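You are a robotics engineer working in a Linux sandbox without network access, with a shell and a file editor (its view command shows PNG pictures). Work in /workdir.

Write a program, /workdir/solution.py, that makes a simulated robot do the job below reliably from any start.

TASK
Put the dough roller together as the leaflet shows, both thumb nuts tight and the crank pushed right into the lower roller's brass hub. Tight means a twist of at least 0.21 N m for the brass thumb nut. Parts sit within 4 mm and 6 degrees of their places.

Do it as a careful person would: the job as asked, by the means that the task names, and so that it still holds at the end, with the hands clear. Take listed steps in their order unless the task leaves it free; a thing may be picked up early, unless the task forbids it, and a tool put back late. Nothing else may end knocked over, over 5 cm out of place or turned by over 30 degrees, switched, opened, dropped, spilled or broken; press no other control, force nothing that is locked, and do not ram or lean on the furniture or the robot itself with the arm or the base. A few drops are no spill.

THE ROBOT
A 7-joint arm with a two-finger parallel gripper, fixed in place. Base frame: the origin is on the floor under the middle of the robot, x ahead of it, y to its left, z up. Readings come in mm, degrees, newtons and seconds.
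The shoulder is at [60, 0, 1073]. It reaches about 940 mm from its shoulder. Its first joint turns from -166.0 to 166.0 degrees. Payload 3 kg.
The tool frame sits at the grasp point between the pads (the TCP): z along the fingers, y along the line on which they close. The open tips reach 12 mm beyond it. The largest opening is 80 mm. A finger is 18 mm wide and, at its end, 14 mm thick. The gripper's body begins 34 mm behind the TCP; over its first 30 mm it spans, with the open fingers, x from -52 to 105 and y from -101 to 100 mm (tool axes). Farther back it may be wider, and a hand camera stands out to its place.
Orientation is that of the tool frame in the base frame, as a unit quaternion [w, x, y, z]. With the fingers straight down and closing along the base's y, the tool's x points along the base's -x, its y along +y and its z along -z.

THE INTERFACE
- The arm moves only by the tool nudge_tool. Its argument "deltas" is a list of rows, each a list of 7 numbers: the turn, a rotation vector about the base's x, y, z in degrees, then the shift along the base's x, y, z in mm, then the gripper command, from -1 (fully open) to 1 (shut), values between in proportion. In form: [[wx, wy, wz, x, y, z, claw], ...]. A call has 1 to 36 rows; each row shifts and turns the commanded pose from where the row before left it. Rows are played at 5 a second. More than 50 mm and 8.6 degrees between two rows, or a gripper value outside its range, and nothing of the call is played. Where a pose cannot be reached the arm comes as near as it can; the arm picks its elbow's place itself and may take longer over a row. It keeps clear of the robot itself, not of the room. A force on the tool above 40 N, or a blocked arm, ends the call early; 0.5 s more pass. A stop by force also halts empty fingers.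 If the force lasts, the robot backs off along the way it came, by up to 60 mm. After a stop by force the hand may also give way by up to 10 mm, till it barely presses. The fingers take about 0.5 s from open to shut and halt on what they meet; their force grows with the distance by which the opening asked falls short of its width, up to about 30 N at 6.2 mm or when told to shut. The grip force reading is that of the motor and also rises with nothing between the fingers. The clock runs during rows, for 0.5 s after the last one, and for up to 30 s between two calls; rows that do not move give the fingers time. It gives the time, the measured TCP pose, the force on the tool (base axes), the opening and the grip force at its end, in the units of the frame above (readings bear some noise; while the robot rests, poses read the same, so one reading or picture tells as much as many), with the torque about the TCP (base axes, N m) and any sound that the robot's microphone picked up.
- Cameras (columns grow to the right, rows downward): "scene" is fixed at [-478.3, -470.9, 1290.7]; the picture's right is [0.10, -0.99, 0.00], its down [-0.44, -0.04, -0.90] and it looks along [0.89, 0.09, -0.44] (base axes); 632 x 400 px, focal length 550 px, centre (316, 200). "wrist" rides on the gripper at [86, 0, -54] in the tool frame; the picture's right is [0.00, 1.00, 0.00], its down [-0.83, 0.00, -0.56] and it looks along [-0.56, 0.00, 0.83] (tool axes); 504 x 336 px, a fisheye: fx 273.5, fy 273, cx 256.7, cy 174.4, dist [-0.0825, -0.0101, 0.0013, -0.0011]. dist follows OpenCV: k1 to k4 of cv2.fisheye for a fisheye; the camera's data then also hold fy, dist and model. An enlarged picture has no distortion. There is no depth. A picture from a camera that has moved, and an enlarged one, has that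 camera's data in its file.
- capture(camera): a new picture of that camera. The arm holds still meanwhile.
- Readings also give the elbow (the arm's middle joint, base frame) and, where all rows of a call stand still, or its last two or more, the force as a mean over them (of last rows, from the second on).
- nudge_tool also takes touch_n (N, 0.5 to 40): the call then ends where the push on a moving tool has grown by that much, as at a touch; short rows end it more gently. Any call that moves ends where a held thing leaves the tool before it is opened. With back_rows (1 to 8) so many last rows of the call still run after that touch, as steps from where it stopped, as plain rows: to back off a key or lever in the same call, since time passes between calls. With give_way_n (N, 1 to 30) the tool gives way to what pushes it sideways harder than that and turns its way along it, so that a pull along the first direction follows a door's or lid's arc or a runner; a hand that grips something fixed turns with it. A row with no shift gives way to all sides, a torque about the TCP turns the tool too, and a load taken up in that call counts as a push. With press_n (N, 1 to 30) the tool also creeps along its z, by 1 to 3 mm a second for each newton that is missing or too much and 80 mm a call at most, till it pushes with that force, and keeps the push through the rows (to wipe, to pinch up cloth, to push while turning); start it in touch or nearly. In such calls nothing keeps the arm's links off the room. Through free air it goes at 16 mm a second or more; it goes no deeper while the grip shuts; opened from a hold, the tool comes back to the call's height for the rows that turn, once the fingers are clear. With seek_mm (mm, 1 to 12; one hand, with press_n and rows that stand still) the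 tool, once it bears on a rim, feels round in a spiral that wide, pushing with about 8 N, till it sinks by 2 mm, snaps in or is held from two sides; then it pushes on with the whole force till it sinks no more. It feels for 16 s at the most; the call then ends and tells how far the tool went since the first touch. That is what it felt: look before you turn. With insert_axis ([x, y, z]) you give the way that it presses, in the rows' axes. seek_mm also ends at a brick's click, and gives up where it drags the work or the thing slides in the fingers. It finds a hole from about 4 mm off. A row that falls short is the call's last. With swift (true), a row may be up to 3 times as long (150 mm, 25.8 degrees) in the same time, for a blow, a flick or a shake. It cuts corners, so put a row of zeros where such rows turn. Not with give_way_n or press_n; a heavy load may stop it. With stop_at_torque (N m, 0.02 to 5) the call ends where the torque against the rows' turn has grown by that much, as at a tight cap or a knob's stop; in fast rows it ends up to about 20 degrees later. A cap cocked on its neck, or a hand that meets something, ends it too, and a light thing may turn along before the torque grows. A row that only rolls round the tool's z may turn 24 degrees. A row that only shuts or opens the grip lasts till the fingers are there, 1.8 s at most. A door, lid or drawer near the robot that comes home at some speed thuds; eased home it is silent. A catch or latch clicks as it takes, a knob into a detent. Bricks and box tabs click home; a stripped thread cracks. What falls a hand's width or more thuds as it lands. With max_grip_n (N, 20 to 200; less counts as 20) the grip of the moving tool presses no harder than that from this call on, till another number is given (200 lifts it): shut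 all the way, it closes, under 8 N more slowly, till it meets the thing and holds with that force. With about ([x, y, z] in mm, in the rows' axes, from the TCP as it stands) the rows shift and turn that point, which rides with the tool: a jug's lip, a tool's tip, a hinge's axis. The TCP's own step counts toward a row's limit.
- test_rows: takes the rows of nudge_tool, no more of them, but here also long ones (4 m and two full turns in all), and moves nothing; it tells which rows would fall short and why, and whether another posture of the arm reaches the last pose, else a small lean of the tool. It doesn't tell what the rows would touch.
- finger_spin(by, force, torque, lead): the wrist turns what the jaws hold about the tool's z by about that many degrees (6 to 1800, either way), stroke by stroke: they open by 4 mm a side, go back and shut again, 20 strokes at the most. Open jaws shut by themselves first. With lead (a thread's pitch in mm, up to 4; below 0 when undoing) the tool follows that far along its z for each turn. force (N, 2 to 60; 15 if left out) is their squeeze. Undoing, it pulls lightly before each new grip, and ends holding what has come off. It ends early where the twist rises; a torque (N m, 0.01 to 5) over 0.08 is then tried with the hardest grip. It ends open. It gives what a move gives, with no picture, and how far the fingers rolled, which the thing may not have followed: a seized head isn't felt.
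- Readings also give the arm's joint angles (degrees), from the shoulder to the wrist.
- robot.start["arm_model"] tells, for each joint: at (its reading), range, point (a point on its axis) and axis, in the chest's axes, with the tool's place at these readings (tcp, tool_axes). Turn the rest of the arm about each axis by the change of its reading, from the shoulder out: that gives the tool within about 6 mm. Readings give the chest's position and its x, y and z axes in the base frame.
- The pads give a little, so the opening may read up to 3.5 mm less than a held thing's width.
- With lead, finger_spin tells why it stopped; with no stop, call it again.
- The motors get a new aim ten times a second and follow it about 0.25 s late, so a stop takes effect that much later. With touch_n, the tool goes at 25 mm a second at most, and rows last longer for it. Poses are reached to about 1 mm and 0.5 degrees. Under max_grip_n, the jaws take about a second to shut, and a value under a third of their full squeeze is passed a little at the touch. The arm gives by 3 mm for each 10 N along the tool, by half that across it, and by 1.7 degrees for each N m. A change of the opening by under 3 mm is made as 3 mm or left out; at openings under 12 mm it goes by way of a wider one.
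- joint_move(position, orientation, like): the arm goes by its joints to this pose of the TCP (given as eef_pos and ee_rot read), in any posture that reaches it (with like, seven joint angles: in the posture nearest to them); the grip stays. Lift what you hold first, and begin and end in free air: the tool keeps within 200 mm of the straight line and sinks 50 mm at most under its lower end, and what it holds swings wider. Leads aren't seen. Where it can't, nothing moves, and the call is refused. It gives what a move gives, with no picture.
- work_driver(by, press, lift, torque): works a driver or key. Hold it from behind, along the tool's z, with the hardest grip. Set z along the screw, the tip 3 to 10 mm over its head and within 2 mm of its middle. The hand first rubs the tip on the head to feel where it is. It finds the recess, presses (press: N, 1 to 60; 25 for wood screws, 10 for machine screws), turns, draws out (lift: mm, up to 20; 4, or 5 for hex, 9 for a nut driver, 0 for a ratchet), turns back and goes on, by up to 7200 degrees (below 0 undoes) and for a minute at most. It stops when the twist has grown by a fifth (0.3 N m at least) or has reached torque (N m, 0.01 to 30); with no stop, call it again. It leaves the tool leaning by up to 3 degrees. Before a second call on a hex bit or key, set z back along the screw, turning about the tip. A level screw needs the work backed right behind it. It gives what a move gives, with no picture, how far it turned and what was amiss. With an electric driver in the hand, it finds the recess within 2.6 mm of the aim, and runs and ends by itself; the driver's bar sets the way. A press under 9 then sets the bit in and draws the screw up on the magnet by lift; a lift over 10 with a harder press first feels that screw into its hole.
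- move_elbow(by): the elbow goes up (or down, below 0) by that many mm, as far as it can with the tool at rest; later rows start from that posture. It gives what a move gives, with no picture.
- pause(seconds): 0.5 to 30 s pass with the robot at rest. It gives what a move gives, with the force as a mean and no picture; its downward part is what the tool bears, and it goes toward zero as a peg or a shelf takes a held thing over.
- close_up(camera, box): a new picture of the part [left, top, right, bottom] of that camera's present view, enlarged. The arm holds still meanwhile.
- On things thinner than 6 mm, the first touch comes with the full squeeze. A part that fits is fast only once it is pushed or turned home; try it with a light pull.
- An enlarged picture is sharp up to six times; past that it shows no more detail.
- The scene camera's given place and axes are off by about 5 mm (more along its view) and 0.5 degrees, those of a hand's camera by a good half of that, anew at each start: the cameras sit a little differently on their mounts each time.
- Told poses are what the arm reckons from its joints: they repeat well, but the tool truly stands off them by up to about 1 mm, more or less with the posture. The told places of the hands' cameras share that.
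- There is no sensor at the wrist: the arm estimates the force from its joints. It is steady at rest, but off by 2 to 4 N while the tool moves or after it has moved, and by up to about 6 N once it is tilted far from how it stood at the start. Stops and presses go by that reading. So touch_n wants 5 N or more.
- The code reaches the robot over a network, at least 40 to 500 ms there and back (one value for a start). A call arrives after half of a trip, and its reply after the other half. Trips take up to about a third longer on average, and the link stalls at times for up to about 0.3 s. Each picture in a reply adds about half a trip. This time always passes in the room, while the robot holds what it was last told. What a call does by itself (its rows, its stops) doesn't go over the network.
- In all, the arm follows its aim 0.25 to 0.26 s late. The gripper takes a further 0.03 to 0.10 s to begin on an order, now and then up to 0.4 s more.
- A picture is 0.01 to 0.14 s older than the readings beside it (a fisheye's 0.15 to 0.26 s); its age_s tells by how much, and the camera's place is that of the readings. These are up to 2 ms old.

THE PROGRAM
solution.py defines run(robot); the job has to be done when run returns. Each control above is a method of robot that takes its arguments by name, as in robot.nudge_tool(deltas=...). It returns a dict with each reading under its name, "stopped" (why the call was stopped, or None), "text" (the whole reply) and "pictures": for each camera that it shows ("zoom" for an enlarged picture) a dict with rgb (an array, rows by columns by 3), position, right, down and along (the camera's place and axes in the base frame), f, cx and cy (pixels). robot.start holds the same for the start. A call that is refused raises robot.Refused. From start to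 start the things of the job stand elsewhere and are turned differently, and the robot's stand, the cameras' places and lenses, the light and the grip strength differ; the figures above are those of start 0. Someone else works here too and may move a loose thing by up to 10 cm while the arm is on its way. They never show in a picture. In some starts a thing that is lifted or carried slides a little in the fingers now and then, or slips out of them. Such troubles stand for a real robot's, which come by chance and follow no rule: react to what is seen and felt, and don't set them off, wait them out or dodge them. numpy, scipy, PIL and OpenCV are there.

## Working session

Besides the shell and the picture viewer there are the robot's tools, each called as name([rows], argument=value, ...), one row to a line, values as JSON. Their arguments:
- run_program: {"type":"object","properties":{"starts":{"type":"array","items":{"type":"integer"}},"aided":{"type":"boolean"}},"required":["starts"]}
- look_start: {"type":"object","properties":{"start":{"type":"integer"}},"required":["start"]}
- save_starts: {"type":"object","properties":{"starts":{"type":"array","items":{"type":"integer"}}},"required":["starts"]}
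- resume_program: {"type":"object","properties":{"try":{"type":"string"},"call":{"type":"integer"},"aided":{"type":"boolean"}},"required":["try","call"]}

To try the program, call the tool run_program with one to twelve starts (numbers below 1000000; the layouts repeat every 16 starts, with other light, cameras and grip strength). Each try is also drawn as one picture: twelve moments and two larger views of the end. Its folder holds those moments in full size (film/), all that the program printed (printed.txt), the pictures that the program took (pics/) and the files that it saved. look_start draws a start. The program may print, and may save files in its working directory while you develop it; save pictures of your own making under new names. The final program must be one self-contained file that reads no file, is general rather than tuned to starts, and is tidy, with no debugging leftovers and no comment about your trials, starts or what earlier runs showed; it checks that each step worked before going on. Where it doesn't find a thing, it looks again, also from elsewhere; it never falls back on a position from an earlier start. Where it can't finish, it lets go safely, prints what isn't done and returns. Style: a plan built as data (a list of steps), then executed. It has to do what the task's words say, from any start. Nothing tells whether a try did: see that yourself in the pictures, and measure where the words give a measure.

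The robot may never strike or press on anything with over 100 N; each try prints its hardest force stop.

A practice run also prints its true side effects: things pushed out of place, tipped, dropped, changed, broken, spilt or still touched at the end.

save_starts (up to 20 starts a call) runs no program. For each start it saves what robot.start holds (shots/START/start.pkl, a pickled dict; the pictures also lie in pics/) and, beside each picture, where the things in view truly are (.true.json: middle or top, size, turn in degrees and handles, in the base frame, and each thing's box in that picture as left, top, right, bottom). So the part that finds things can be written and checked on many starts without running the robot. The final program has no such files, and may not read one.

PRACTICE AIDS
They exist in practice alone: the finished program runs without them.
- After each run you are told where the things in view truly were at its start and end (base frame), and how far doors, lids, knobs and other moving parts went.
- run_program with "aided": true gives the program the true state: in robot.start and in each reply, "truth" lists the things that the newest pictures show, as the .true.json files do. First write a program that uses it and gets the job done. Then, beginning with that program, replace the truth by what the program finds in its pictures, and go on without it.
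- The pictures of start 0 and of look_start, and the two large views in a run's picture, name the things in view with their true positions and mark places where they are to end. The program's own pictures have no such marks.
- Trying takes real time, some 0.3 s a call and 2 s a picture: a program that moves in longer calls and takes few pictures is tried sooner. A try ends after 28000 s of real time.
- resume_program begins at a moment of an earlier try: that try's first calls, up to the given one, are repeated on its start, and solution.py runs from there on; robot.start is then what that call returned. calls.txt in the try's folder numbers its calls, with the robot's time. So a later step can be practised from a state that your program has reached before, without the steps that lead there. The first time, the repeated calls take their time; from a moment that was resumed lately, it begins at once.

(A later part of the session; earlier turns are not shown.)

```bash
cd /workdir && cat src/40_world.py src/60_plan.py
```

```text
# ---------------------------------------------------------------- the things and the room between them

SAME = np.eye(4)
HALF_TURNS = (SAME, turn(180 * Z))
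PITCHES = (0, 4, -4, 8, -8, 12, -12, 16, -16, 24, 32, 42)


@dataclass
class Grasp:
    cost: float
    pose: np.ndarray                     # of the tool, in the part's axes
    width: float                         # the jaws' gap when they hold
    wider: float = 0.0                   # what is added to that if the part stays askew between them


def grasps(width, places, yaws, best=0, rolls=(0,), cost=0):
    """Grasps from above, each with a cost that grows with its lean from the best pitch."""
    return [Grasp(cost + (abs(pitch - best) + abs(wrapped(roll, 0, 180))) / 8,
                  shift(*place) @ turn(roll * X) @ downward(yaw, pitch), width)
            for place in places for yaw in yaws for pitch in PITCHES for roll in rolls]


def tilts(width, half, height, yaws):
    """Slanting grasps that turn a toppled part up by a quarter turn; the last quarter costs least.

    half is half the part's length across the jaws.
    """
    low = 21.0                           # a slanting hand needs its TCP this far over the table
    ways = ((5, 55, 1, low), (5, -35, -1, low), (8, 145, 1, height - low), (8, -125, -1, height - low))
    return [Grasp(cost, turn(yaw * Z) @ shift(side * (low - half), 0, z) @ downward(0, pitch), width)
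            for yaw in yaws for cost, pitch, side, z in ways]


def pinches(shape, rest):
    """Shallow grasps, square or askew, that only serve to move a small part in this rest out of a tight place."""
    points, found = carry(rest, shape.wire), []
    top = (*carry(rest, shape.middle)[:2], points[:, 2].max() + TIP - 9)
    for yaw, pitch, aside in box(range(0, 360, 90), (0, 22, -22, 44, -44), (0, 6, -6, 12, -12)):
        tool = shift(*top) @ downward(yaw) @ shift(aside) @ turn(pitch * Y)
        x, y, z = carry(inverse(tool), points).T
        y, more = (y[(abs(x) < half) & (z < TIP + deeper)] for half, deeper in ((4, -2), (9, 1)))
        if len(y) and np.ptp(more) - np.ptp(y) < 1:
            tool = tool @ shift(y=(y.min() + y.max()) / 2)
            found += [Grasp(12 + abs(pitch) / 12 + abs(aside) / 4 + abs(skew) / 2,
                            inverse(rest) @ stepped(tool, skew * Z, 0), np.ptp(y), abs(skew) / 2)
                      for skew in (0, 18, -18)]
    return found


def dots(xs, ys, zs, counts):
    """A grid of points between these limits."""
    return box(*(np.linspace(*ends, count) for ends, count in zip((xs, ys, zs), counts)))


def level(half_x, half_y, z, counts):
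    return dots((-half_x, half_x), (-half_y, half_y), (z, z), (*counts, 1))


@dataclass(eq=False)
class Kind:
    name: str
    shape: Shape
    looks: list                          # (colour, points in the shape's axes that show it)
    count: int = 1
    grasps: list = ()
    twins: tuple = HALF_TURNS            # the turns that make no difference to its seat
    play: tuple = (10, 1.5, 8, 1, 16, 1)  # how far it may have slid in the jaws, in the tool's axes
    rests: tuple = (SAME,)               # how it can lie on the table, the right way up first
    lying: tuple = ()                    # for each rest, the edges that show clearly, where these are not all
    extras: list = ()                    # further grasps, to stand it up or move it

    @property
    def colours(self):
        return list(dict.fromkeys(colour for colour, _ in self.looks))

    @property
    def small(self):
        return self.shape.radius < SMALL

    @cached_property
    def ways_aside(self):
        """All grasps by which it can be moved to another place on the table."""
        rests = [rest @ spin for rest in self.rests for spin in HALF_TURNS[:1 + (abs(rest[2, 2]) < 0.5)]]
        more = [grasp for rest in rests if self.small for grasp in pinches(self.shape, rest)]
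        return sorted([*self.grasps, *self.extras, *more], key=lambda grasp: grasp.cost)

    @property
    def spins(self):
        """The twins that turn it about its own z."""
        return [twin for twin in self.twins if twin[2, 2] > 0.999]

    def seen(self, pose):
        """The shape to look for when it lies loose at this pose."""
        pairs = zip(self.rests, self.lying)
        return min(pairs, key=lambda pair: abs(pair[0][2, 2] - pose[2, 2]))[1] if self.lying else self.shape


ROLLS = (0, 10, -10, 20, -20, 30, -30)
ALONG, ACROSS, ROUND = (0, 180), (90, -90), range(0, 360, 30)
FIXTURES = ("frame", "leaflet")
CRADLE_LIFT = 5.2                        # the cradle holds the rollers this far off the table
ON_SIDE = (shift(z=12.5) @ turn(90 * Y), shift(z=15.9) @ turn(90 * X))
HANDLE_GRASPS = grasps(15.0, box((52,), (CRANK_THROW,), (5, 7)), ALONG)
BOARD = np.outer((10, 45), (0, 0.55, 1))[:, None]
BARREL_LOOKS = (PALE, level(64, 9, 6, (7, 2)))
KINDS = {kind.name: kind for kind in (
    Kind("frame", FRAME,
         [(WOOD, level(104, 67, 22, (6, 4))), (GREEN, dots((-85, 85), (-24, 24), (45, 145), (2, 2, 4)))]),
    Kind("leaflet", LEAFLET,
         [(PALE, np.vstack(level(180, 0, 0, (9, 1)) + BOARD)), (PALE, np.vstack(level(200, 0, 0, (2, 1)) + BOARD)),
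          (TABLE, level(200, 0, 0, (7, 1)) - 12 * Y), (TABLE, level(225, 12, 0, (2, 3)))], twins=(SAME,)),
    Kind("bridge plate", PLATE, [(GREEN, level(90, 29, 6, (7, 3)))], grasps=grasps(13.8, [(0, 0, 21)], ALONG)),
    Kind("cradle", CRADLE, [(WOOD, box((-88, -80, 80, 88), (-60, -52, -16, 0, 16, 52, 60), (24,)))]),
    Kind("drive roller", DRIVE, [BARREL_LOOKS, (BRASS, level(8, 4, 0, (3, 2)) + 112 * X)],
         grasps=grasps(44.4, [(0, 0, 3)], ALONG, 16, ROLLS) + grasps(44.4, [(26, 0, 3)], ALONG, 4, ROLLS, cost=2),
         twins=tuple(turn(roll * X) for roll in ROLLS), rests=(shift(z=BARREL),), lying=(DRIVE_ENDS,)),
    Kind("flour pan", PAN, [(PALE, level(70, 51, 12, (6, 4)))],
         grasps=grasps(2.5, box((0,), (-53.7, 53.7), (19,)), ALONG)
         + grasps(2.5, box((-25, 25), (-53.7, 53.7), (19,)), ALONG, cost=1.5)
         + grasps(2.5, box((-72.7, 72.7), (0,), (19,)), ACROSS, cost=2), play=(8, 0.4, 5, 0.6, 8, 0.6),
         extras=grasps(2.5, box((-55, 55), (-53.7, 53.7), (19,)), ALONG, cost=5)
         + grasps(2.5, box((-72.7, 72.7), (-35, 35), (19,)), ACROSS, cost=5)),
    Kind("plain roller", PLAIN, [BARREL_LOOKS, (PALE, box((-94, -82, 82, 94), (0,), (2,)))],
         grasps=grasps(44.4, [(0, 0, 3)], ALONG, 8, ROLLS),
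         twins=tuple(turn(roll * X) @ half for roll in ROLLS for half in HALF_TURNS),
         rests=(shift(z=BARREL),), lying=(PLAIN_ENDS,)),
    Kind("crank", CRANK,
         [(RED, level(18, 3, 0, (5, 2)) + (58, CRANK_THROW, 0)),
          (PALE, np.vstack([box((5, 14, 23), (0,), (0,)), box((32,), (0, 12, 24, 36), (0,))]))],
         grasps=HANDLE_GRASPS + grasps(15.0, box((52,), (CRANK_THROW,), (-5, -7)), ALONG, rolls=(180,))
         + grasps(4.2, [(32.1, 27, 6)], ACROSS, cost=2) + grasps(4.2, [(32.1, 27, -6)], ACROSS, rolls=(180,), cost=2),
         twins=tuple(turn(roll * X) for roll in range(0, 360, 90)), play=(8, 1.5, 6, 14, 10, 1),
         rests=(shift(z=8), shift(z=8) @ turn(180 * X))),
    Kind("bearing block", BLOCK, [(PALE, dots((-8, 8), (-9, 9), (6, 40), (2, 2, 4)))], count=4,
         grasps=grasps(24.8, [(0, 0, 42)], ACROSS) + grasps(23.7, [(0, 0, 47)], ALONG, cost=2),
         rests=(SAME, *ON_SIDE, shift(z=46.4) @ turn(180 * Y)),
         extras=tilts(24.8, 15.9, 46.4, ACROSS) + tilts(31.5, 12.5, 46.4, ALONG)),
    Kind("pressure pad", PAD, [(BLACK, dots((-8, 8), (-9, 9), (4, 13), (3, 3, 2)))], count=2,
         grasps=grasps(24.2, [(0, 0, 21)], ACROSS) + grasps(31.5, box((-9, 9), (0,), (16,)), ALONG, cost=2),
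         rests=(SAME, *ON_SIDE), extras=tilts(24.2, 15.9, 15.7, ACROSS) + tilts(31.5, 12.5, 15.7, ALONG)),
    Kind("thumb nut", NUT, [(BRASS, ring(2, (0, 0), 9, 14, 10))], count=2, grasps=grasps(28.8, [(0, 0, 16)], ROUND),
         twins=tuple(turn(yaw * Z) for yaw in ROUND), play=(8, 1.5, 6, 1, 16, 0),
         rests=(SAME, shift(z=14.3) @ turn(90 * Y), shift(z=16.8) @ turn(180 * Y)),
         lying=(NUT, NUT_SIDE, NUT_UNDER), extras=tilts(28.8, 14.3, 16.8, ROUND)),
)}


@dataclass(eq=False)
class Thing:
    kind: Kind
    pose: np.ndarray
    doubt: float = 3.0                   # how far off its pose may be
    seat: np.ndarray = None              # its place in the frame's axes, once it sits there
    stray: bool = False                  # it lies on the frame, but not in a seat
    inspected: bool = False              # its pose was found in close views from several sides

    @property
    def shape(self):
        return self.kind.shape

    @property
    def middle(self):
        return carry(self.pose, self.shape.middle)


class Trouble(Exception):
    """Something did not go as planned; the step has to be tried again."""


MOST_LEAN = 57.0
SOCKET_ROLLS = (-34, -11, 11, 34)
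VAGUE = 6.0                              # the doubt of a part whose edges don't fit well
TABLE_DEPTH = 333.0                      # roughly how far the table lies under the shoulder; the frame tells it exactly


@dataclass
class World:
    """What stands where, and the ways that the hand can take between it."""

    arm: Arm
    table: float                         # its height
    things: list
    ground: np.ndarray = None            # the table's outline
    misses: tuple = ()                   # the tool's poses in grasps that have failed

    CRUISE = 58.0                        # the hand travels above the height of the loose parts
    MARGIN = 12.0                        # and keeps this far from all else

    def all(self, name):
        return [thing for thing in self.things if thing.kind.name == name]

    def loose(self, name):
        """The parts of that name to be fitted next: one that lies on the frame comes first, a vague one last."""
        things = [thing for thing in self.all(name) if thing.seat is None]
        return [one for one in things if one.stray] or [one for one in things if one.doubt < VAGUE] or things

    @property
    def frame(self):
        return self.all("frame")[0]

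    @property
    def built(self):
        return [thing for thing in self.things if thing.seat is not None]

    def move_frame(self, pose):
        self.frame.pose = pose
        for thing in self.built:
            thing.pose = pose @ thing.seat

    def near(self, place, but=None, reach=200):
        """(shape, pose) of the things that may hide something at this place."""
        return [(thing.shape, thing.pose) for thing in self.things
                if thing is not but and np.linalg.norm(thing.middle - place) < thing.shape.radius + reach]

    def clashes(self, thing):
        """Whether a thing would reach deep into another one."""
        return any(other.shape.gap_to(thing.shape, inverse(other.pose) @ thing.pose) < -7
                   for other in self.things if other is not thing)

    def room(self, bodies, things=None, floor=0.0):
        """The least room between these (shape, pose) and the things or the table."""
        least = FAR
        for shape, pose in bodies:
            corners = carry(pose, shape.corners)
            low, high = corners.min(0), corners.max(0)
            least = min(least, low[2] - self.table - floor)
            for thing in self.things if things is None else things:
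                other = carry(thing.pose, thing.shape.corners)
                if np.maximum(other.min(0) - high, low - other.max(0)).max() - thing.doubt < least:
                    least = min(least, thing.shape.gap_to(shape, inverse(thing.pose) @ pose) - thing.doubt)
        return least

    def hand_room(self, tool, gap, things=None, floor=0.0):
        return self.room([(HAND, tool), (fingers_shape(round(gap)), tool)], things, floor)

    def spare(self, tool):
        """The degrees that the joints have to spare at a pose; below zero where the arm can't be."""
        spare, middles = self.arm.posture(tool)
        rooms = [thing.shape.distance(carry(inverse(thing.pose), middles)).min() - thing.doubt - ARM_RADIUS
                 for thing in self.things if thing.shape.radius > 100]
        return min([spare] + rooms)

    def leg(self, pose, height, pull):
        """Poses that lead up from a pose to a height, eased towards a handier posture where a joint's range ends."""
        poses, inward = [pose], unit((self.arm.shoulder - pose[:3, 3]) * (1, 1, 0))
        while poses[-1][2, 3] < height - 0.1:
            pose = shift(z=min(35, height - pose[2, 3])) @ pose
            for _ in range(8):
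                if self.arm.posture(pose)[0] > 2:
                    break
                radius, _, _, yaw, _, _ = self.arm.polar(pose)
                pose = stepped(pose, -3 * int((yaw - 45) / 130) * Z, 10 * np.sign(radius - 500) * inward)
            poses.append(pose)
        return poses + [shift(*(part * inward)) @ pose for part in range(40, pull + 1, 40)]

    def riding_room(self, tool, load, floor=0.0):
        """The room round the hand and its load, which is (shape, pose in the hand) or None."""
        riders = [(HAND, SAME), (fingers_shape(round(self.arm.gap)), SAME)] + ([load] if load else [])
        return self.room([(shape, tool @ pose) for shape, pose in riders], floor=floor)

    def clear(self, poses, load, margin, floor=0.0):
        between = (stepped(one, *(share * part for part in step_between(one, other)))
                   for one, other in zip(poses, poses[1:]) for share in (1 / 3, 2 / 3))
        return all(self.riding_room(pose, load, floor) > margin for pose in chain(poses, between)) \
            and all(self.spare(pose) > 0 for pose in poses)

    def low_way(self, goal, load):
        """As much of the way to a goal as a load can be carried just over the loose parts."""
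        start = self.arm.aim
        bottom = min(carry(start @ load[1], load[0].corners)[:, 2].min(), start[2, 3] - TIP)
        way = [shift(z=self.table + self.CRUISE + 8 - bottom) @ start]
        if not -10 < way[0][2, 3] - start[2, 3] < 40:
            return []
        for pose in self.arm.arc(way[0], shift(z=way[0][2, 3] - goal[2, 3]) @ goal):
            if not self.clear([way[-1], pose], load, self.MARGIN) or self.room([(HAND, pose)], [self.frame]) < 20:
                break
            way.append(pose)
        return way if len(way) > 1 else []

    def route(self, goal, load):
        """The lowest clear way to a goal: up, round the shoulder and down; None if there is none."""
        start = self.arm.aim
        ends = min(self.riding_room(start, load), self.riding_room(goal, load), 4.0) - 2.0
        if max(apart(start, goal)) < 15 and ends > 0:
            return [goal]
        lowest = max(start[2, 3], goal[2, 3])
        ways = [(rise + 1.5 * pull, rise, pull) for rise in range(0, 330, 22) for pull in (0, 40, 80, 160)]
        for _, rise, pull in sorted(ways):
            if lowest + rise < self.table + 420 or rise == 0:
                up, down = self.leg(start, lowest + rise, pull), self.leg(goal, lowest + rise, pull)
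                across = self.arm.arc(up[-1], down[-1])
                if self.clear(up[-1:] + across, load, self.MARGIN, self.CRUISE - self.MARGIN) \
                        and self.clear(up[1:], load, ends) and self.clear(down[1:], load, ends):
                    return up[1:] + up[-1:] + across + down[::-1]
        return None

    def viewpoint(self, points, yaw, pitch, distance, but=None, swing=180):
        """The clear tool pose, near to a wished one, from which the camera sees these points best."""
        middle, best, limit = (points.min(0) + points.max(0)) / 2, None, np.inf
        others = self.near(middle, but)
        wishes = lattice((swing, 40, 20), 20) * (1, 0.6, 2) + (0, 0, 40)
        costs = abs(wishes) @ (1 / 120, 1 / 40, 1 / 80)
        for k in np.argsort(costs):
            tool = aimed(middle, *(wishes[k] + (yaw, pitch, distance)))
            if costs[k] < limit and self.hand_room(tool, self.arm.gap, floor=self.CRUISE - 20) > self.MARGIN + 3:
                hidden = np.zeros(len(points), bool)
                for other, place in others:
                    hidden |= other.hides(carry(inverse(place), points), (inverse(place) @ tool @ MOUNT)[:3, 3], -0.3)
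                if costs[k] + 4 * hidden.mean() < limit and self.spare(tool) > 4:
                    best, limit = tool, costs[k] + 4 * hidden.mean()
        if best is None:
            raise Trouble("no place to look from")
        return best

    def above(self, tool):
        """Where the hand stops for a look on its way down to a grasp."""
        return shift(z=max(48, self.table + self.CRUISE + TIP + 10 - tool[2, 3])) @ tool

    def taking(self, thing, grasp, without=None):
        """(cost, opening) of a grasp on a thing where it lies, or None if the hand doesn't get there."""
        tool = thing.pose @ grasp.pose
        others = [other for other in self.things if other not in (thing, without)]
        if lean(tool) > MOST_LEAN:
            return None
        for lift in (shift(z=z) for z in range(10, 170, 15) if thing.stray):
            load = self.room([(thing.shape, lift @ thing.pose)], others)
            if min(self.hand_room(lift @ tool, grasp.width + 10, others), load + 2) < 0:
                return None
        for cost, slack in ((0, 16), (1, 10)):
            opening = grasp.width + slack
            room = self.hand_room(tool, opening, others, -FAR)
            if room > 1 + cost and self.hand_room(tool, opening, [replace(thing, doubt=1.0)]) > 0.9:
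                spare = min(self.spare(tool), self.spare(self.above(tool)))
                cost += 6 * sum(apart(tool, miss)[0] < 25 and abs(tool[:3, 1] @ miss[:3, 1]) > 0.98
                                for miss in self.misses)
                return (cost + max(0, 6 - room) / 2 + max(0, 15 - spare) / 5, opening) if spare > 2 else None
        return None

    def placing(self, step, grasp, limit=np.inf, twins=None):
        """(cost, seat in the frame's axes, the distance from it at which the hand has to let go), or None."""
        kind, frame, best, opening = KINDS[step.part], self.frame, None, grasp.width + 7
        fitted = [frame] + self.built
        around = [thing for thing in self.things if thing not in fitted and thing.kind is not kind]
        way = frame.pose[:3, :3] @ step.way
        shorts = np.arange(0, step.drop + 0.1, 1.0)
        tools = [(frame.pose @ step.seat @ twin @ grasp.pose, twin) for twin in twins or kind.twins]
        costs = [abs(tool[2, 1]) * 6 + abs(self.arm.polar(tool)[3] - 45) / 200 for tool, _ in tools]

        def free(tool):
            return self.room([(HAND, tool)], fitted) > 1 and self.hand_room(tool, opening, fitted) > 0

        for k in np.argsort(costs):
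            tool, twin = tools[k]
            if costs[k] > limit or lean(tool) > 50:
                continue
            first = bisect_left(shorts, True, key=lambda distance: free(shift(*(distance * way)) @ tool))
            if first < len(shorts):
                ends = [shift(*(distance * way)) @ tool for distance in (shorts[first], step.hover)]
                room = min(self.hand_room(end, opening, around) for end in ends)
                room = min(room, self.room([(kind.shape, ends[1] @ inverse(grasp.pose))], around))
                room = min([room] + [self.hand_room(shift(z=z) @ ends[1], opening, fitted) - 2 for z in (0, 30, 60)])
                spare = min(self.spare(end) for end in ends)
                cost = costs[k] + shorts[first] / 2 + max(0, 6 - room) / 2 + max(0, 15 - spare) / 5
                if room > 0 and spare > 2 and cost < limit:
                    best, limit = (cost, step.seat @ twin, shorts[first]), cost
        return best

    def crank_fits(self, roll):
        """Whether the hand can put the crank into a socket that is turned by this angle, once all else is built."""
        things = [thing for thing in self.things if not thing.kind.grasps]
        things += [Thing(KINDS[step.part], self.frame.pose @ step.seat, 0.3, step.seat)
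                   for step in PLAN[:-1] if step.part]
        steps = (replace(PLAN[-1], seat=PLAN[-1].seat @ turn((roll + more) * X)) for more in (-3, 3))
        return all(any(replace(self, things=things).placing(step, grasp) for grasp in HANDLE_GRASPS) for step in steps)

    def crank_choices(self, back=0.0):
        """For how many of the socket's rolls the crank can be put in, with the frame drawn back that far."""
        frame = replace(self.frame, pose=self.frame.pose @ shift(-back))
        world = replace(self, things=[frame if thing is self.frame else thing for thing in self.things])
        return sum(world.crank_fits(roll) for roll in SOCKET_ROLLS)

    def choose(self, step):
        """The best (thing, grasp, opening) that leads straight to a step's seat, or None."""
        best, limit = None, np.inf
        for grasp in sorted(KINDS[step.part].grasps, key=lambda one: one.cost):
            takings = [(self.taking(thing, grasp), thing) for thing in self.loose(step.part) if grasp.cost < limit]
            takings = [(grasp.cost + taking[0], taking[1], thing) for taking, thing in takings if taking]
            if takings:
                cost, opening, thing = min(takings, key=lambda one: one[0])
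                placing = self.placing(step, grasp, limit - cost)
                if placing:
                    best, limit = (thing, grasp, opening), cost + placing[0]
        return best

    def spot(self, part, grasp):
        """A free pose on the table at which a part can be put down from this grasp and taken anew, or None."""
        kind, others = part.kind, [thing for thing in self.things if thing is not part]
        places = np.insert(places_within(self.ground, 35, kind.shape.radius + 40), 2, self.table, axis=1)
        free = np.array([thing.shape.distance(carry(inverse(thing.pose), places + 10 * Z)) for thing in others])
        tall = np.array([thing.kind.name == "leaflet" for thing in others])
        radii = np.linalg.norm((places - self.arm.shoulder)[:, :2], axis=1)
        merit = np.minimum((free - 100 * tall[:, None]).min(0), 125) - abs(radii - 520) / 6 \
            - np.linalg.norm(places - self.frame.middle, axis=1) / 20
        fitting = (free.min(0) > 0.75 * kind.shape.radius + 15) & (radii < 800)
        places = places[fitting][np.argsort(-merit[fitting])[:16]]
        for rest in kind.rests:
            onward = kind.grasps[:1] if rest is kind.rests[0] else [one for one in kind.extras if one.cost < grasp.cost]
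            rest = min((rest @ spin for spin in kind.spins), key=lambda one: lean(one @ grasp.pose))
            if abs((rest @ grasp.pose)[2, 1]) > 0.3 or lean(rest @ grasp.pose) > MOST_LEAN:
                continue
            for limit, place in product((0.5, np.inf), places):
                things = [Thing(kind, shift(*place) @ turn(yaw * Z) @ rest) for yaw in ROUND]
                for thing in sorted(things, key=lambda one: abs(self.arm.polar(one.pose @ grasp.pose)[3] - 45)):
                    roomy = self.room([(kind.shape, thing.pose)], others, -FAR) > 20
                    takings = (self.taking(thing, one, part) for one in (grasp, *onward))
                    easy = (taking is not None and taking[0] < limit for taking in takings)
                    if roomy and next(easy) and (not onward or any(easy)):
                        return thing.pose
        return None

    def way_aside(self, things):
        """(thing, grasp, opening) for the first of these things that can be moved to a free spot, or None."""
        for thing in things:
            takings = [(self.taking(thing, grasp), grasp) for grasp in thing.kind.ways_aside]
            takings = [(grasp.cost + taking[0], grasp, taking[1]) for taking, grasp in takings if taking]
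            for _, grasp, opening in sorted(takings, key=lambda one: one[0])[:6]:
                if self.spot(thing, grasp) is not None:
                    return thing, grasp, opening
        return None

    def choose_aside(self, step):
        """The way to move a step's part to where it can be taken, or else to move what is in its way."""
        parts = self.loose(step.part)
        hindrances = (other for other in self.things for part in parts
                      if other.seat is None and other.kind.grasps and other is not part
                      and np.linalg.norm(other.middle - part.middle) < 200
                      and any(self.taking(part, grasp, other) for grasp in part.kind.ways_aside))
        return self.way_aside(chain(parts, hindrances))


# ---------------------------------------------------------------- the plan


@dataclass
class Step:
    text: str
    action: str                          # the method of Job that does it
    part: str = None
    seat: np.ndarray = None              # the part's place in the frame's axes
    hover: float = 0.0                   # the distance from the seat at which the part is still free
    drop: float = 0.0                    # the distance from the seat at which it may be let go
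    spans: tuple = (2, 2, 8, 3, 3, 3)    # how far from the seat it is looked for, along and about the seat's axes
    way: tuple = (0, 0, 1)               # from the seat to where the part comes from
    firm: bool = False                   # it gets a second, harder push even where the first one felt the stop
    beyond: float = 2.5                  # how far past the seat the hand feels for the stop


LOWER_AXLE, UPPER_AXLE, NUT_SEAT, SOCKET_DEPTH = 89.3, 136.3, 166.5, 25.8
ROLLER_SPANS, PAD_SPANS, NUT_SPANS = (4, 2, 8, 0, 4, 2), (2, 3, 8, 27, 3, 3), (2, 2, 8, 3, 3, 0)
PLAN = [
    Step("find the frame and the leaflet", "find_frame"),
    Step("measure the frame", "measure_frame"),
    Step("find the parts", "find_parts"),
    Step("choose the crank's side", "choose_side"),
    Step("make room for the crank", "make_room"),
    Step("flour pan onto the base", "put_in", "flour pan", shift(z=22), 142, 7),
    Step("look at the frame with the pan", "measure_frame"),
    Step("first lower bearing block", "put_in", "bearing block", shift(SLOT_X, 0, 50.5), 112, 48),
    Step("second lower bearing block", "put_in", "bearing block", shift(-SLOT_X, 0, 50.5), 112, 48),
    Step("drive roller", "put_in", "drive roller", shift(z=LOWER_AXLE), 100, 4, ROLLER_SPANS),
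    Step("turn its socket within the hand's reach", "turn_socket"),
    Step("look at the frame with one roller", "measure_frame"),
    Step("first upper bearing block", "put_in", "bearing block", shift(SLOT_X, 0, 97.5), 65, 6),
    Step("second upper bearing block", "put_in", "bearing block", shift(-SLOT_X, 0, 97.5), 65, 6),
    Step("plain roller", "put_in", "plain roller", shift(z=UPPER_AXLE), 53, 3, ROLLER_SPANS),
    Step("look at the frame with both rollers", "measure_frame"),
    Step("first pressure pad", "put_in", "pressure pad", shift(SLOT_X, 0, 144.5), 19, 9, PAD_SPANS),
    Step("second pressure pad", "put_in", "pressure pad", shift(-SLOT_X, 0, 144.5), 19, 9, PAD_SPANS),
    Step("bridge plate", "put_in", "bridge plate", shift(z=160.5), 28, 3),
    Step("look at the frame with the plate", "measure_frame"),
    Step("first thumb nut", "put_in", "thumb nut", shift(*STUDS[0], NUT_SEAT + 7.3), 15, 2, NUT_SPANS),
    Step("second thumb nut", "put_in", "thumb nut", shift(*STUDS[1], NUT_SEAT + 7.3), 15, 2, NUT_SPANS),
    Step("run both thumb nuts down", "run_down"),
    Step("tighten both thumb nuts", "tighten"),
    Step("look at the frame with the nuts", "measure_frame"),
    Step("crank into the brass hub", "put_crank", "crank", shift(HUB_END - SOCKET_DEPTH, 0, LOWER_AXLE),
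         SOCKET_DEPTH + 7, 0, (8, 1, 1, 180, 1, 1), way=(1, 0, 0), firm=True, beyond=8),
]
```

```bash
cd /workdir && sed -n 1,380p src/70_job.py
```

```text
# ---------------------------------------------------------------- carrying out the steps

POOR, FAIR, GOOD, CLEAR, SURE = 0.3, 0.45, 0.6, 0.75, 0.9   # supports of a fit
TOUCH = 7.0
DITHER = ((0, 0), (0, 0), (1.2, 0), (-1.2, 0), (0, 1.2), (0, -1.2))
THREAD = 1.25                            # the studs' pitch
TIGHT = 0.21                             # N m
CORNER_LEVER = 0.015                     # N m for each N of grip, to slide the jaws over a nut's corners
NUT_OPENING = 44.0
DRAW = 40.0                              # how far the frame may be drawn back
# How far a part is looked for (aside, in height, in tilt) and in what steps, by whether it is stray and small
SEARCHES = {(False, False): (20, 20, 26, 5), (False, True): (18, 12, 26, 3),
            (True, False): (24, 48, 60, 8), (True, True): (15, 21, 48, 3)}


def best_of(fits):
    return max(fits, key=lambda one: one.support)


class Job:
    def __init__(self, robot):
        self.robot = robot
        self.arm = Arm(robot)
        self.world = World(self.arm, self.arm.shoulder[2] - TABLE_DEPTH, [])
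        self.survey = None
        self.portraits = []              # pictures of the frame with no stray part on it
        self.held = None                 # the thing in the hand
        self.grasp = None                # and how it is held
        self.drawn = False               # the frame has been drawn back
        self.wary = False                # the present step has failed more than once

    # ------------------------------------------------------------ moving

    @property
    def load(self):
        return (self.held.shape, inverse(self.grasp.pose)) if self.held else None

    def move(self, *goals, **options):
        """Plays a move and tells whether it was stopped. The loss of a held part is trouble."""
        stopped = self.arm.go(*goals, **options)
        if self.held and ("left the tool" in (stopped or "") or self.arm.gap < 0.75 * self.grasp.width - 0.6):
            lost, self.held = self.held, None
            raise Trouble(f"the {lost.kind.name} slipped out of the fingers")
        return bool(stopped)

    def go_round(self, goal):
        """Takes the lowest clear way to a goal; tells False if there is none."""
        way = self.world.route(goal, self.load)
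        if way and self.move(*way, goal, goal, mm=25 if self.held else 45):
            raise Trouble("the arm was stopped on its way")
        return bool(way)

    def centre_elbow(self):
        """The arm lets its elbow drift aside as it works; this brings it back, high over the table."""
        arm = self.arm
        _, bearing, _, yaw, _, _ = arm.polar(arm.aim)
        x, y, _ = arm.shoulder + carry(turn(bearing * Z), 500 * X)
        if not self.go_round(shift(x, y, self.world.table + 350) @ downward(bearing + np.clip(yaw, -60, 150))):
            self.move(*self.world.leg(arm.aim, self.world.table + 350, 0), mm=15, touch_n=2 * TOUCH)
        arm.centre_elbow()

    def travel(self, goal):
        arm = self.arm
        if self.held and apart(arm.aim, goal)[0] > 60 and self.move(*self.world.low_way(goal, self.load), mm=25):
            raise Trouble("the arm was stopped on its way")
        for attempt in range(3):
            if attempt == 2 or arm.swivel > (100 if self.held else 30) and apart(arm.aim, goal)[0] > 60:
                self.centre_elbow()
            if self.go_round(goal) and max(apart(arm.pose, goal)) < 2:
                return
        raise Trouble("the arm does not get to a pose")

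    def set_jaws(self, width):
        """Opens or shuts the empty jaws, first rising till they have room for it."""
        arm = self.arm
        if abs(arm.gap - width) > 2:
            for _ in range(10):
                if min(self.world.hand_room(arm.aim, gap) for gap in np.linspace(arm.gap, width, 4)[1:]) > 5:
                    break
                self.move(shift(z=20) @ arm.aim, mm=15)
        arm.open_to(width)

    def view_of(self, points, yaw, pitch, distance, but=None, swing=180):
        self.travel(self.world.viewpoint(points, yaw, pitch, distance, but, swing))
        return self.arm.look(points)

    def bearing(self, place):
        return heading(place - self.arm.shoulder)

    # ------------------------------------------------------------ finding

    def wide_views(self, stations):
        """Pictures of the table from above. A station is (bearing, radius); the far ones look back."""
        views = []
        self.set_jaws(OPEN)
        for bearing, radius in stations:
            far = radius > 600
            target = carry(turn(bearing * Z), radius * X) + (*self.arm.shoulder[:2], self.world.table)
            tool = aimed(target, bearing + 180 * far, 30 if far else 22, 410)
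            if self.world.spare(tool) > 2:
                self.travel(tool)
                views.append(self.arm.look())
        return views

    def look_round(self, bearing, offset=0):
        near, far = ([(bearing + side + offset, radius - 4 * offset) for side in sides]
                     for radius, sides in ((480, (-48, -16, 14, 42)), (700, (33, 11, -11, -33))))
        stations = near[::-1] + far[::-1] if self.bearing(self.arm.pose[:3, 3]) > bearing else near + far
        return self.wide_views(stations)

    def match(self, thing, views, spans, step, enough):
        """Fits a thing near its pose. A small one is also tried in its other rests till its support is enough."""
        kind, others, small = thing.kind, self.world.near(thing.middle, thing), thing.kind.small
        shape = kind.seen(thing.pose) if small or step < 2 else kind.shape
        fits = [locate(shape, thing.pose, views, (*spans, 0.2, 0.2, 90 if small else 8), others, step=step)]
        for rest in kind.rests:
            if small and not thing.stray and best_of(fits).support < enough:
                pose = shift(*(thing.middle - carry(rest, kind.shape.middle))[:2], self.world.table) @ rest
                fits.append(locate(kind.seen(pose), pose, views, (18, 18, 0.6, 0.2, 0.2, 180), others, step=2))
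        return best_of(fits)

    def refine(self, thing, height=0.6):
        """Fits a thing's edges to the survey's pictures; gives the support."""
        views = sorted(self.survey.views,
                       key=lambda view: np.linalg.norm(view.project(thing.middle) - view.middle + (0, 45)))
        found = self.match(thing, views[:4], (12, 12, height), 2 if thing.kind.small else 3, CLEAR)
        thing.pose = found.pose
        return found.support

    def detect(self, kind, height=0.6):
        """Finds one more thing of a kind in the survey's pictures, or None."""
        rests = (SAME, shift(z=20)) if kind.small else kind.rests
        guesses = sorted(chain(*(self.survey.guesses(kind, rest) for rest in rests)), key=lambda pair: -pair[0])
        best, most = None, 0.25
        for _, pose in guesses[:3]:
            thing = Thing(kind, pose, {"leaflet": 8.0, "cradle": 4.0}.get(kind.name, 2.5))
            if "roller" in kind.name and any(np.linalg.norm(cradle.middle - thing.middle) < 60
                                             for cradle in self.world.all("cradle")):
                thing.pose = shift(z=CRADLE_LIFT) @ pose
            support = self.refine(thing, height) if most < 0.5 else 0
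            if support > most and not self.world.clashes(thing):
                best, most = thing, support
        if best:
            best.doubt = VAGUE if kind.grasps and most < (GOOD if kind.small else FAIR) else best.doubt
            self.survey.blank(best)
        return best

    def find_frame(self, step):
        arm, world = self.arm, self.world
        scene = self.robot.start["pictures"]["scene"]
        eye, along = np.array(scene["position"]), np.array(scene["along"])
        first = self.bearing(eye + along * (world.table - eye[2]) / along[2])
        world.things, views = [], []
        for side in (0, 40, -40, 80, -80, 120, -120):
            views += self.wide_views([(np.clip(first + side, -150, 150), 580)])
            guesses = Survey(views, world.table, arm.shoulder).guesses(KINDS["frame"], SAME)
            if guesses and guesses[0][0] > 0.5:
                break
        bearing = self.bearing(guesses[0][1][:3, 3]) if guesses else first
        self.survey = Survey(views + self.look_round(bearing), world.table, arm.shoulder)
        for name, height in (("frame", 15), ("leaflet", 0.6)):
            thing = self.detect(KINDS[name], height)
            if thing is None:
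                raise Trouble(f"the {name} is not to be seen")
            world.things.append(thing)
            world.table = self.survey.table = world.frame.pose[2, 3]

    def measure_frame(self, step=None):
        """Close views from all round give the frame's pose and the table's height.

        While the frame is bare they also give the camera's true place. Those taken for a step are kept.
        """
        world, frame = self.world, self.world.frame
        bearing, built = self.bearing(frame.middle), [(thing.shape, thing.pose) for thing in world.built]
        tops = [box((-20, 20), (-45, 45), (120, STUD_TOP)) + side * SLOT_X * X for side in BOTH]
        wishes = ((FRAME.corners, -70, 5, 300), (FRAME.corners, 0, 15, 330), (tops[0], 0, 0, 150),
                  (FRAME.corners, 70, 5, 300), (tops[1], 90, 10, 155), (FRAME.corners, 160, 25, 300))
        self.set_jaws(OPEN)
        views = [self.view_of(carry(frame.pose, points), bearing + side, pitch, distance, frame)
                 for points, side, pitch, distance in wishes if not built or distance > 200]
        found = locate(FRAME, frame.pose, views, (14, 14, 2 if built else 14, 0, 0, 3), built, step=2.5, tries=1)
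        for _ in range(2):
            found = fit(FRAME, found.pose, views, (5, 5, 3, 0.05, 0.05, 3), (5, 4, 3, 2, 1.2, 0.8, 0.6), built,
                        mend_slack=None if built else (3, 3, 4, 0.4, 0.4, 0.4))
        if found.support < (GOOD if step else POOR):
            raise Trouble("the frame does not show clearly")
        world.move_frame(found.pose)
        frame.doubt = 0.3
        if step:
            self.portraits = views
        if not built:
            leaflet, = world.all("leaflet")
            world.table = self.survey.table = leaflet.pose[2, 3] = found.pose[2, 3]
            leaflet.doubt = 3.0
            self.refine(leaflet)

    def find_parts(self, step=None):
        world = self.world
        world.ground = self.survey.ground
        for kind in KINDS.values():
            while len(world.all(kind.name)) < kind.count and (thing := self.detect(kind)):
                world.things.append(thing)

    def look_again(self, offset):
        """New pictures of the table and of the frame. All that lies loose has to be found anew."""
        world, frame = self.world, self.world.frame
        self.survey = Survey(self.look_round(self.bearing(frame.middle), offset), world.table, self.arm.shoulder)
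        world.things = [thing for thing in world.things if thing.seat is not None or thing.kind.name in FIXTURES]
        before = frame.pose
        if self.refine(frame) < FAIR:
            for _, pose in self.survey.guesses(frame.kind, SAME)[:1]:
                world.move_frame(min((pose @ twin for twin in HALF_TURNS), key=lambda one: apart(one, before)[1]))
                self.refine(frame)
        world.move_frame(frame.pose)
        self.measure_frame()
        for thing in world.things:
            self.survey.blank(thing)

    def fallen(self, kind):
        """The likeliest places on or by the frame at which a kind's colours show that its portraits don't have."""
        world, frame, views, masks = self.world, self.world.frame, [], []
        marks = carry(frame.pose, FRAME.corners)
        for portrait in self.portraits:
            self.travel(portrait.tool)
            view = self.arm.look(marks)
            mask = view.changes(portrait, marks) * colours_of(view.rgb)[..., kind.colours].sum(2)
            if world.built and world.built[-1].kind is kind:
                mask[view.silhouette(kind.shape, world.built[-1].pose, 3)] = np.nan
            views.append(view)
            masks.append(mask)
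        cells = carry(frame.pose, lattice((168, 132, 108), 6) + 112 * Z)
        return lumps(carved(cells, views, masks, world.near(frame.middle)), kind.shape.radius)

    def choose_side(self, step):
        """Makes +x the crank's end: the right one as seen from the frame's lettering."""
        frame = self.world.frame
        if carry(inverse(frame.pose), self.arm.shoulder)[1] > 0:
            frame.pose = frame.pose @ HALF_TURNS[1]
        face = carry(frame.pose, dots((-95, 95), (-75, -75), (7, 13), (381, 1, 7)))
        view = self.view_of(face[::50], heading(frame.pose[:3, 1]), 0, 250, frame, 40)
        line = np.log(view.shades(face).reshape(1, 381, 7).mean(2) + 0.01)
        grain = abs(cv2.GaussianBlur(line, (0, 0), 1.5) - cv2.GaussianBlur(line, (0, 0), 8))[0]
        lettered = np.median(grain[110:270]) > 2.5 * np.median(np.r_[grain[:90], grain[-90:]])
        if not lettered:
            frame.pose = frame.pose @ HALF_TURNS[1]

    # ------------------------------------------------------------ taking and putting down

    def inspect(self, thing):
        """Finds the pose of a part that may lie aslant or on something, in close views from three sides.

        Tells whether it is there; if not, it is forgotten.
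        """
        world, kind, middle = self.world, thing.kind, thing.middle
        reach, height, tilt, step = SEARCHES[thing.stray, kind.small]
        points, views, fits = middle + rod(2, (0, 0), kind.shape.radius + 10, (-25, 35), 12), [], []
        for side in (-70, 40, 150):
            with suppress(Trouble):
                views.append(self.view_of(points, self.bearing(middle) + side, 0, 130 + 1.5 * kind.shape.radius, thing))
        for rest in kind.rests:
            x, y, z = middle - carry(rest, kind.shape.middle)
            pose = shift(x, y, z if thing.stray else world.table + 12) @ rest
            spans = (reach, reach, height, 4 if "roller" in kind.name else tilt, tilt, 180)
            fits.append(locate(kind.seen(pose), pose, views, spans, world.near(middle, thing), step=step, tries=8))
        thing.pose, thing.doubt, thing.inspected = best_of(fits).pose, 1.0, True
        if best_of(fits).support < (GOOD if kind.small else FAIR) or world.clashes(thing):
            world.things.remove(thing)
        return thing in world.things

    def sight(self, thing):
        """Measures a loose thing in a close view; tells whether it lay about where it was thought to."""
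        view = self.arm.look(carry(thing.pose, thing.shape.corners), 14)
        found = self.match(thing, [view], (9, 9, 0.6), 1, SURE)
        if found.support < (FAIR if thing.inspected else CLEAR if thing.kind.small else GOOD):
            if thing.inspected or found.support < FAIR and not self.wary:
                thing.stray = False
                raise Trouble(f"the {thing.kind.name} is not where it was")
            thing.doubt = VAGUE
            return False
        pose = min((found.pose @ spin for spin in thing.kind.spins), key=lambda one: apart(one, thing.pose)[1])
        distance, angle = apart(pose, thing.pose)
        thing.pose, thing.doubt = pose, 1.0
        return distance < 6 and angle < 16

    def take(self, thing, grasp, opening):
        """Picks a thing up; tells False if a closer look calls for another plan."""
        arm, world = self.arm, self.world
        self.set_jaws(opening)
        self.travel(world.above(thing.pose @ grasp.pose))
        if not self.sight(thing) or not world.taking(thing, grasp):
            return False
        tool = thing.pose @ grasp.pose
        arm.settle(world.above(tool))
        over = arm.aim
        self.move(shift(z=tool[2, 3] - arm.pose[2, 3]) @ over, touch_n=TOUCH, mm=5)
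        down, leeway = arm.pose[2, 3] - tool[2, 3] < 2.5, min(3.0, 0.5 * grasp.width)
        if down:
            arm.open_to(0)
        if not (down and -leeway < arm.gap - grasp.width < leeway + grasp.wider):
            world.misses += (tool,)
            arm.open_to(opening)
            self.move(over, mm=20)
            raise Trouble(f"the fingers did not {'close on' if down else 'get down to'} the {thing.kind.name}")
        world.things.remove(thing)
        self.held, self.grasp, thing.stray, thing.inspected = thing, grasp, False, False
        self.move(shift(z=12) @ arm.aim, mm=6)
        self.move(over, mm=20)
        return True

    def check_grasp(self, beside=(), others=()):
        """Measures how the held part sits in the fingers, in a view that also holds the points beside it."""
        part, arm = self.held, self.arm
        view = arm.look(np.vstack([carry(arm.pose @ inverse(self.grasp.pose), part.shape.corners), *beside]), 8)
        found = locate(part.shape, view.tool @ inverse(self.grasp.pose), [view], part.kind.play, others, view.tool)
        if found.support < FAIR:
            raise Trouble(f"the {part.kind.name} does not sit in the fingers as it did")
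        self.grasp = replace(self.grasp, pose=inverse(found.pose) @ view.tool)
        return view

    def let_go(self, slack, rise):
        part, self.held = self.held, None
        part.pose = self.arm.pose @ inverse(self.grasp.pose)
        self.world.things.append(part)
        self.arm.open_to(self.grasp.width + self.grasp.wider + slack)
        jaws = self.arm.pose[:3, 1]
        self.move(shift(*(rise * unit(Z - jaws[2] * jaws))) @ self.arm.aim, mm=15)

    def set_down(self, pose):
        part, tool = self.held, pose @ self.grasp.pose
        over = self.world.above(tool)
        self.travel(shift(z=25) @ over)
        if self.move(shift(z=25) @ tool, mm=20):
            raise Trouble("the arm was stopped on its way")
        self.move(shift(z=-8) @ tool, touch_n=TOUCH, mm=3)
        self.let_go(12, over[2, 3] - self.arm.pose[2, 3])
        part.pose, part.doubt = pose, 3.0

    def put_down(self):
        """Sets the held part down on a free spot of the table, or else where it was taken from."""
        pose = self.world.spot(self.held, self.grasp)
        try:
            self.set_down(self.held.pose if pose is None else pose)
        except Trouble:
            if not self.held:
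                raise
            self.set_down(self.held.pose)

    def fetch(self, step):
        """Takes a part for a step, first standing it up or moving it or its neighbours if need be."""
        world = self.world
        for _ in range(14):
            parts = world.loose(step.part)
            if not parts:
                raise Trouble(f"no {step.part} is to be seen")
            direct = parts[0].doubt < VAGUE and world.choose(step)
            choice = direct or parts[0].doubt < VAGUE and world.choose_aside(step)
            if not choice:
                parts = [part for part in parts if not part.inspected]
                if not parts:
                    break
                if not self.inspect(parts[0]):
                    self.find_parts()
            elif self.take(*choice):
                if direct:
                    return
                self.put_down()
        raise Trouble(f"the hand can't get at the {step.part}")

    # ------------------------------------------------------------ fitting

    def line_up(self, step):
        """Brings the held part before its seat and measures both; gives the frame's pose and the placing."""
        world, part, looked = self.world, self.held, None
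        frame, seat = world.frame, step.seat
        for _ in range(4):
            placing = looked is not None and world.placing(replace(step, seat=seat), self.grasp, twins=[SAME])
            placing = placing or world.placing(step, self.grasp)
            if placing is None:
```

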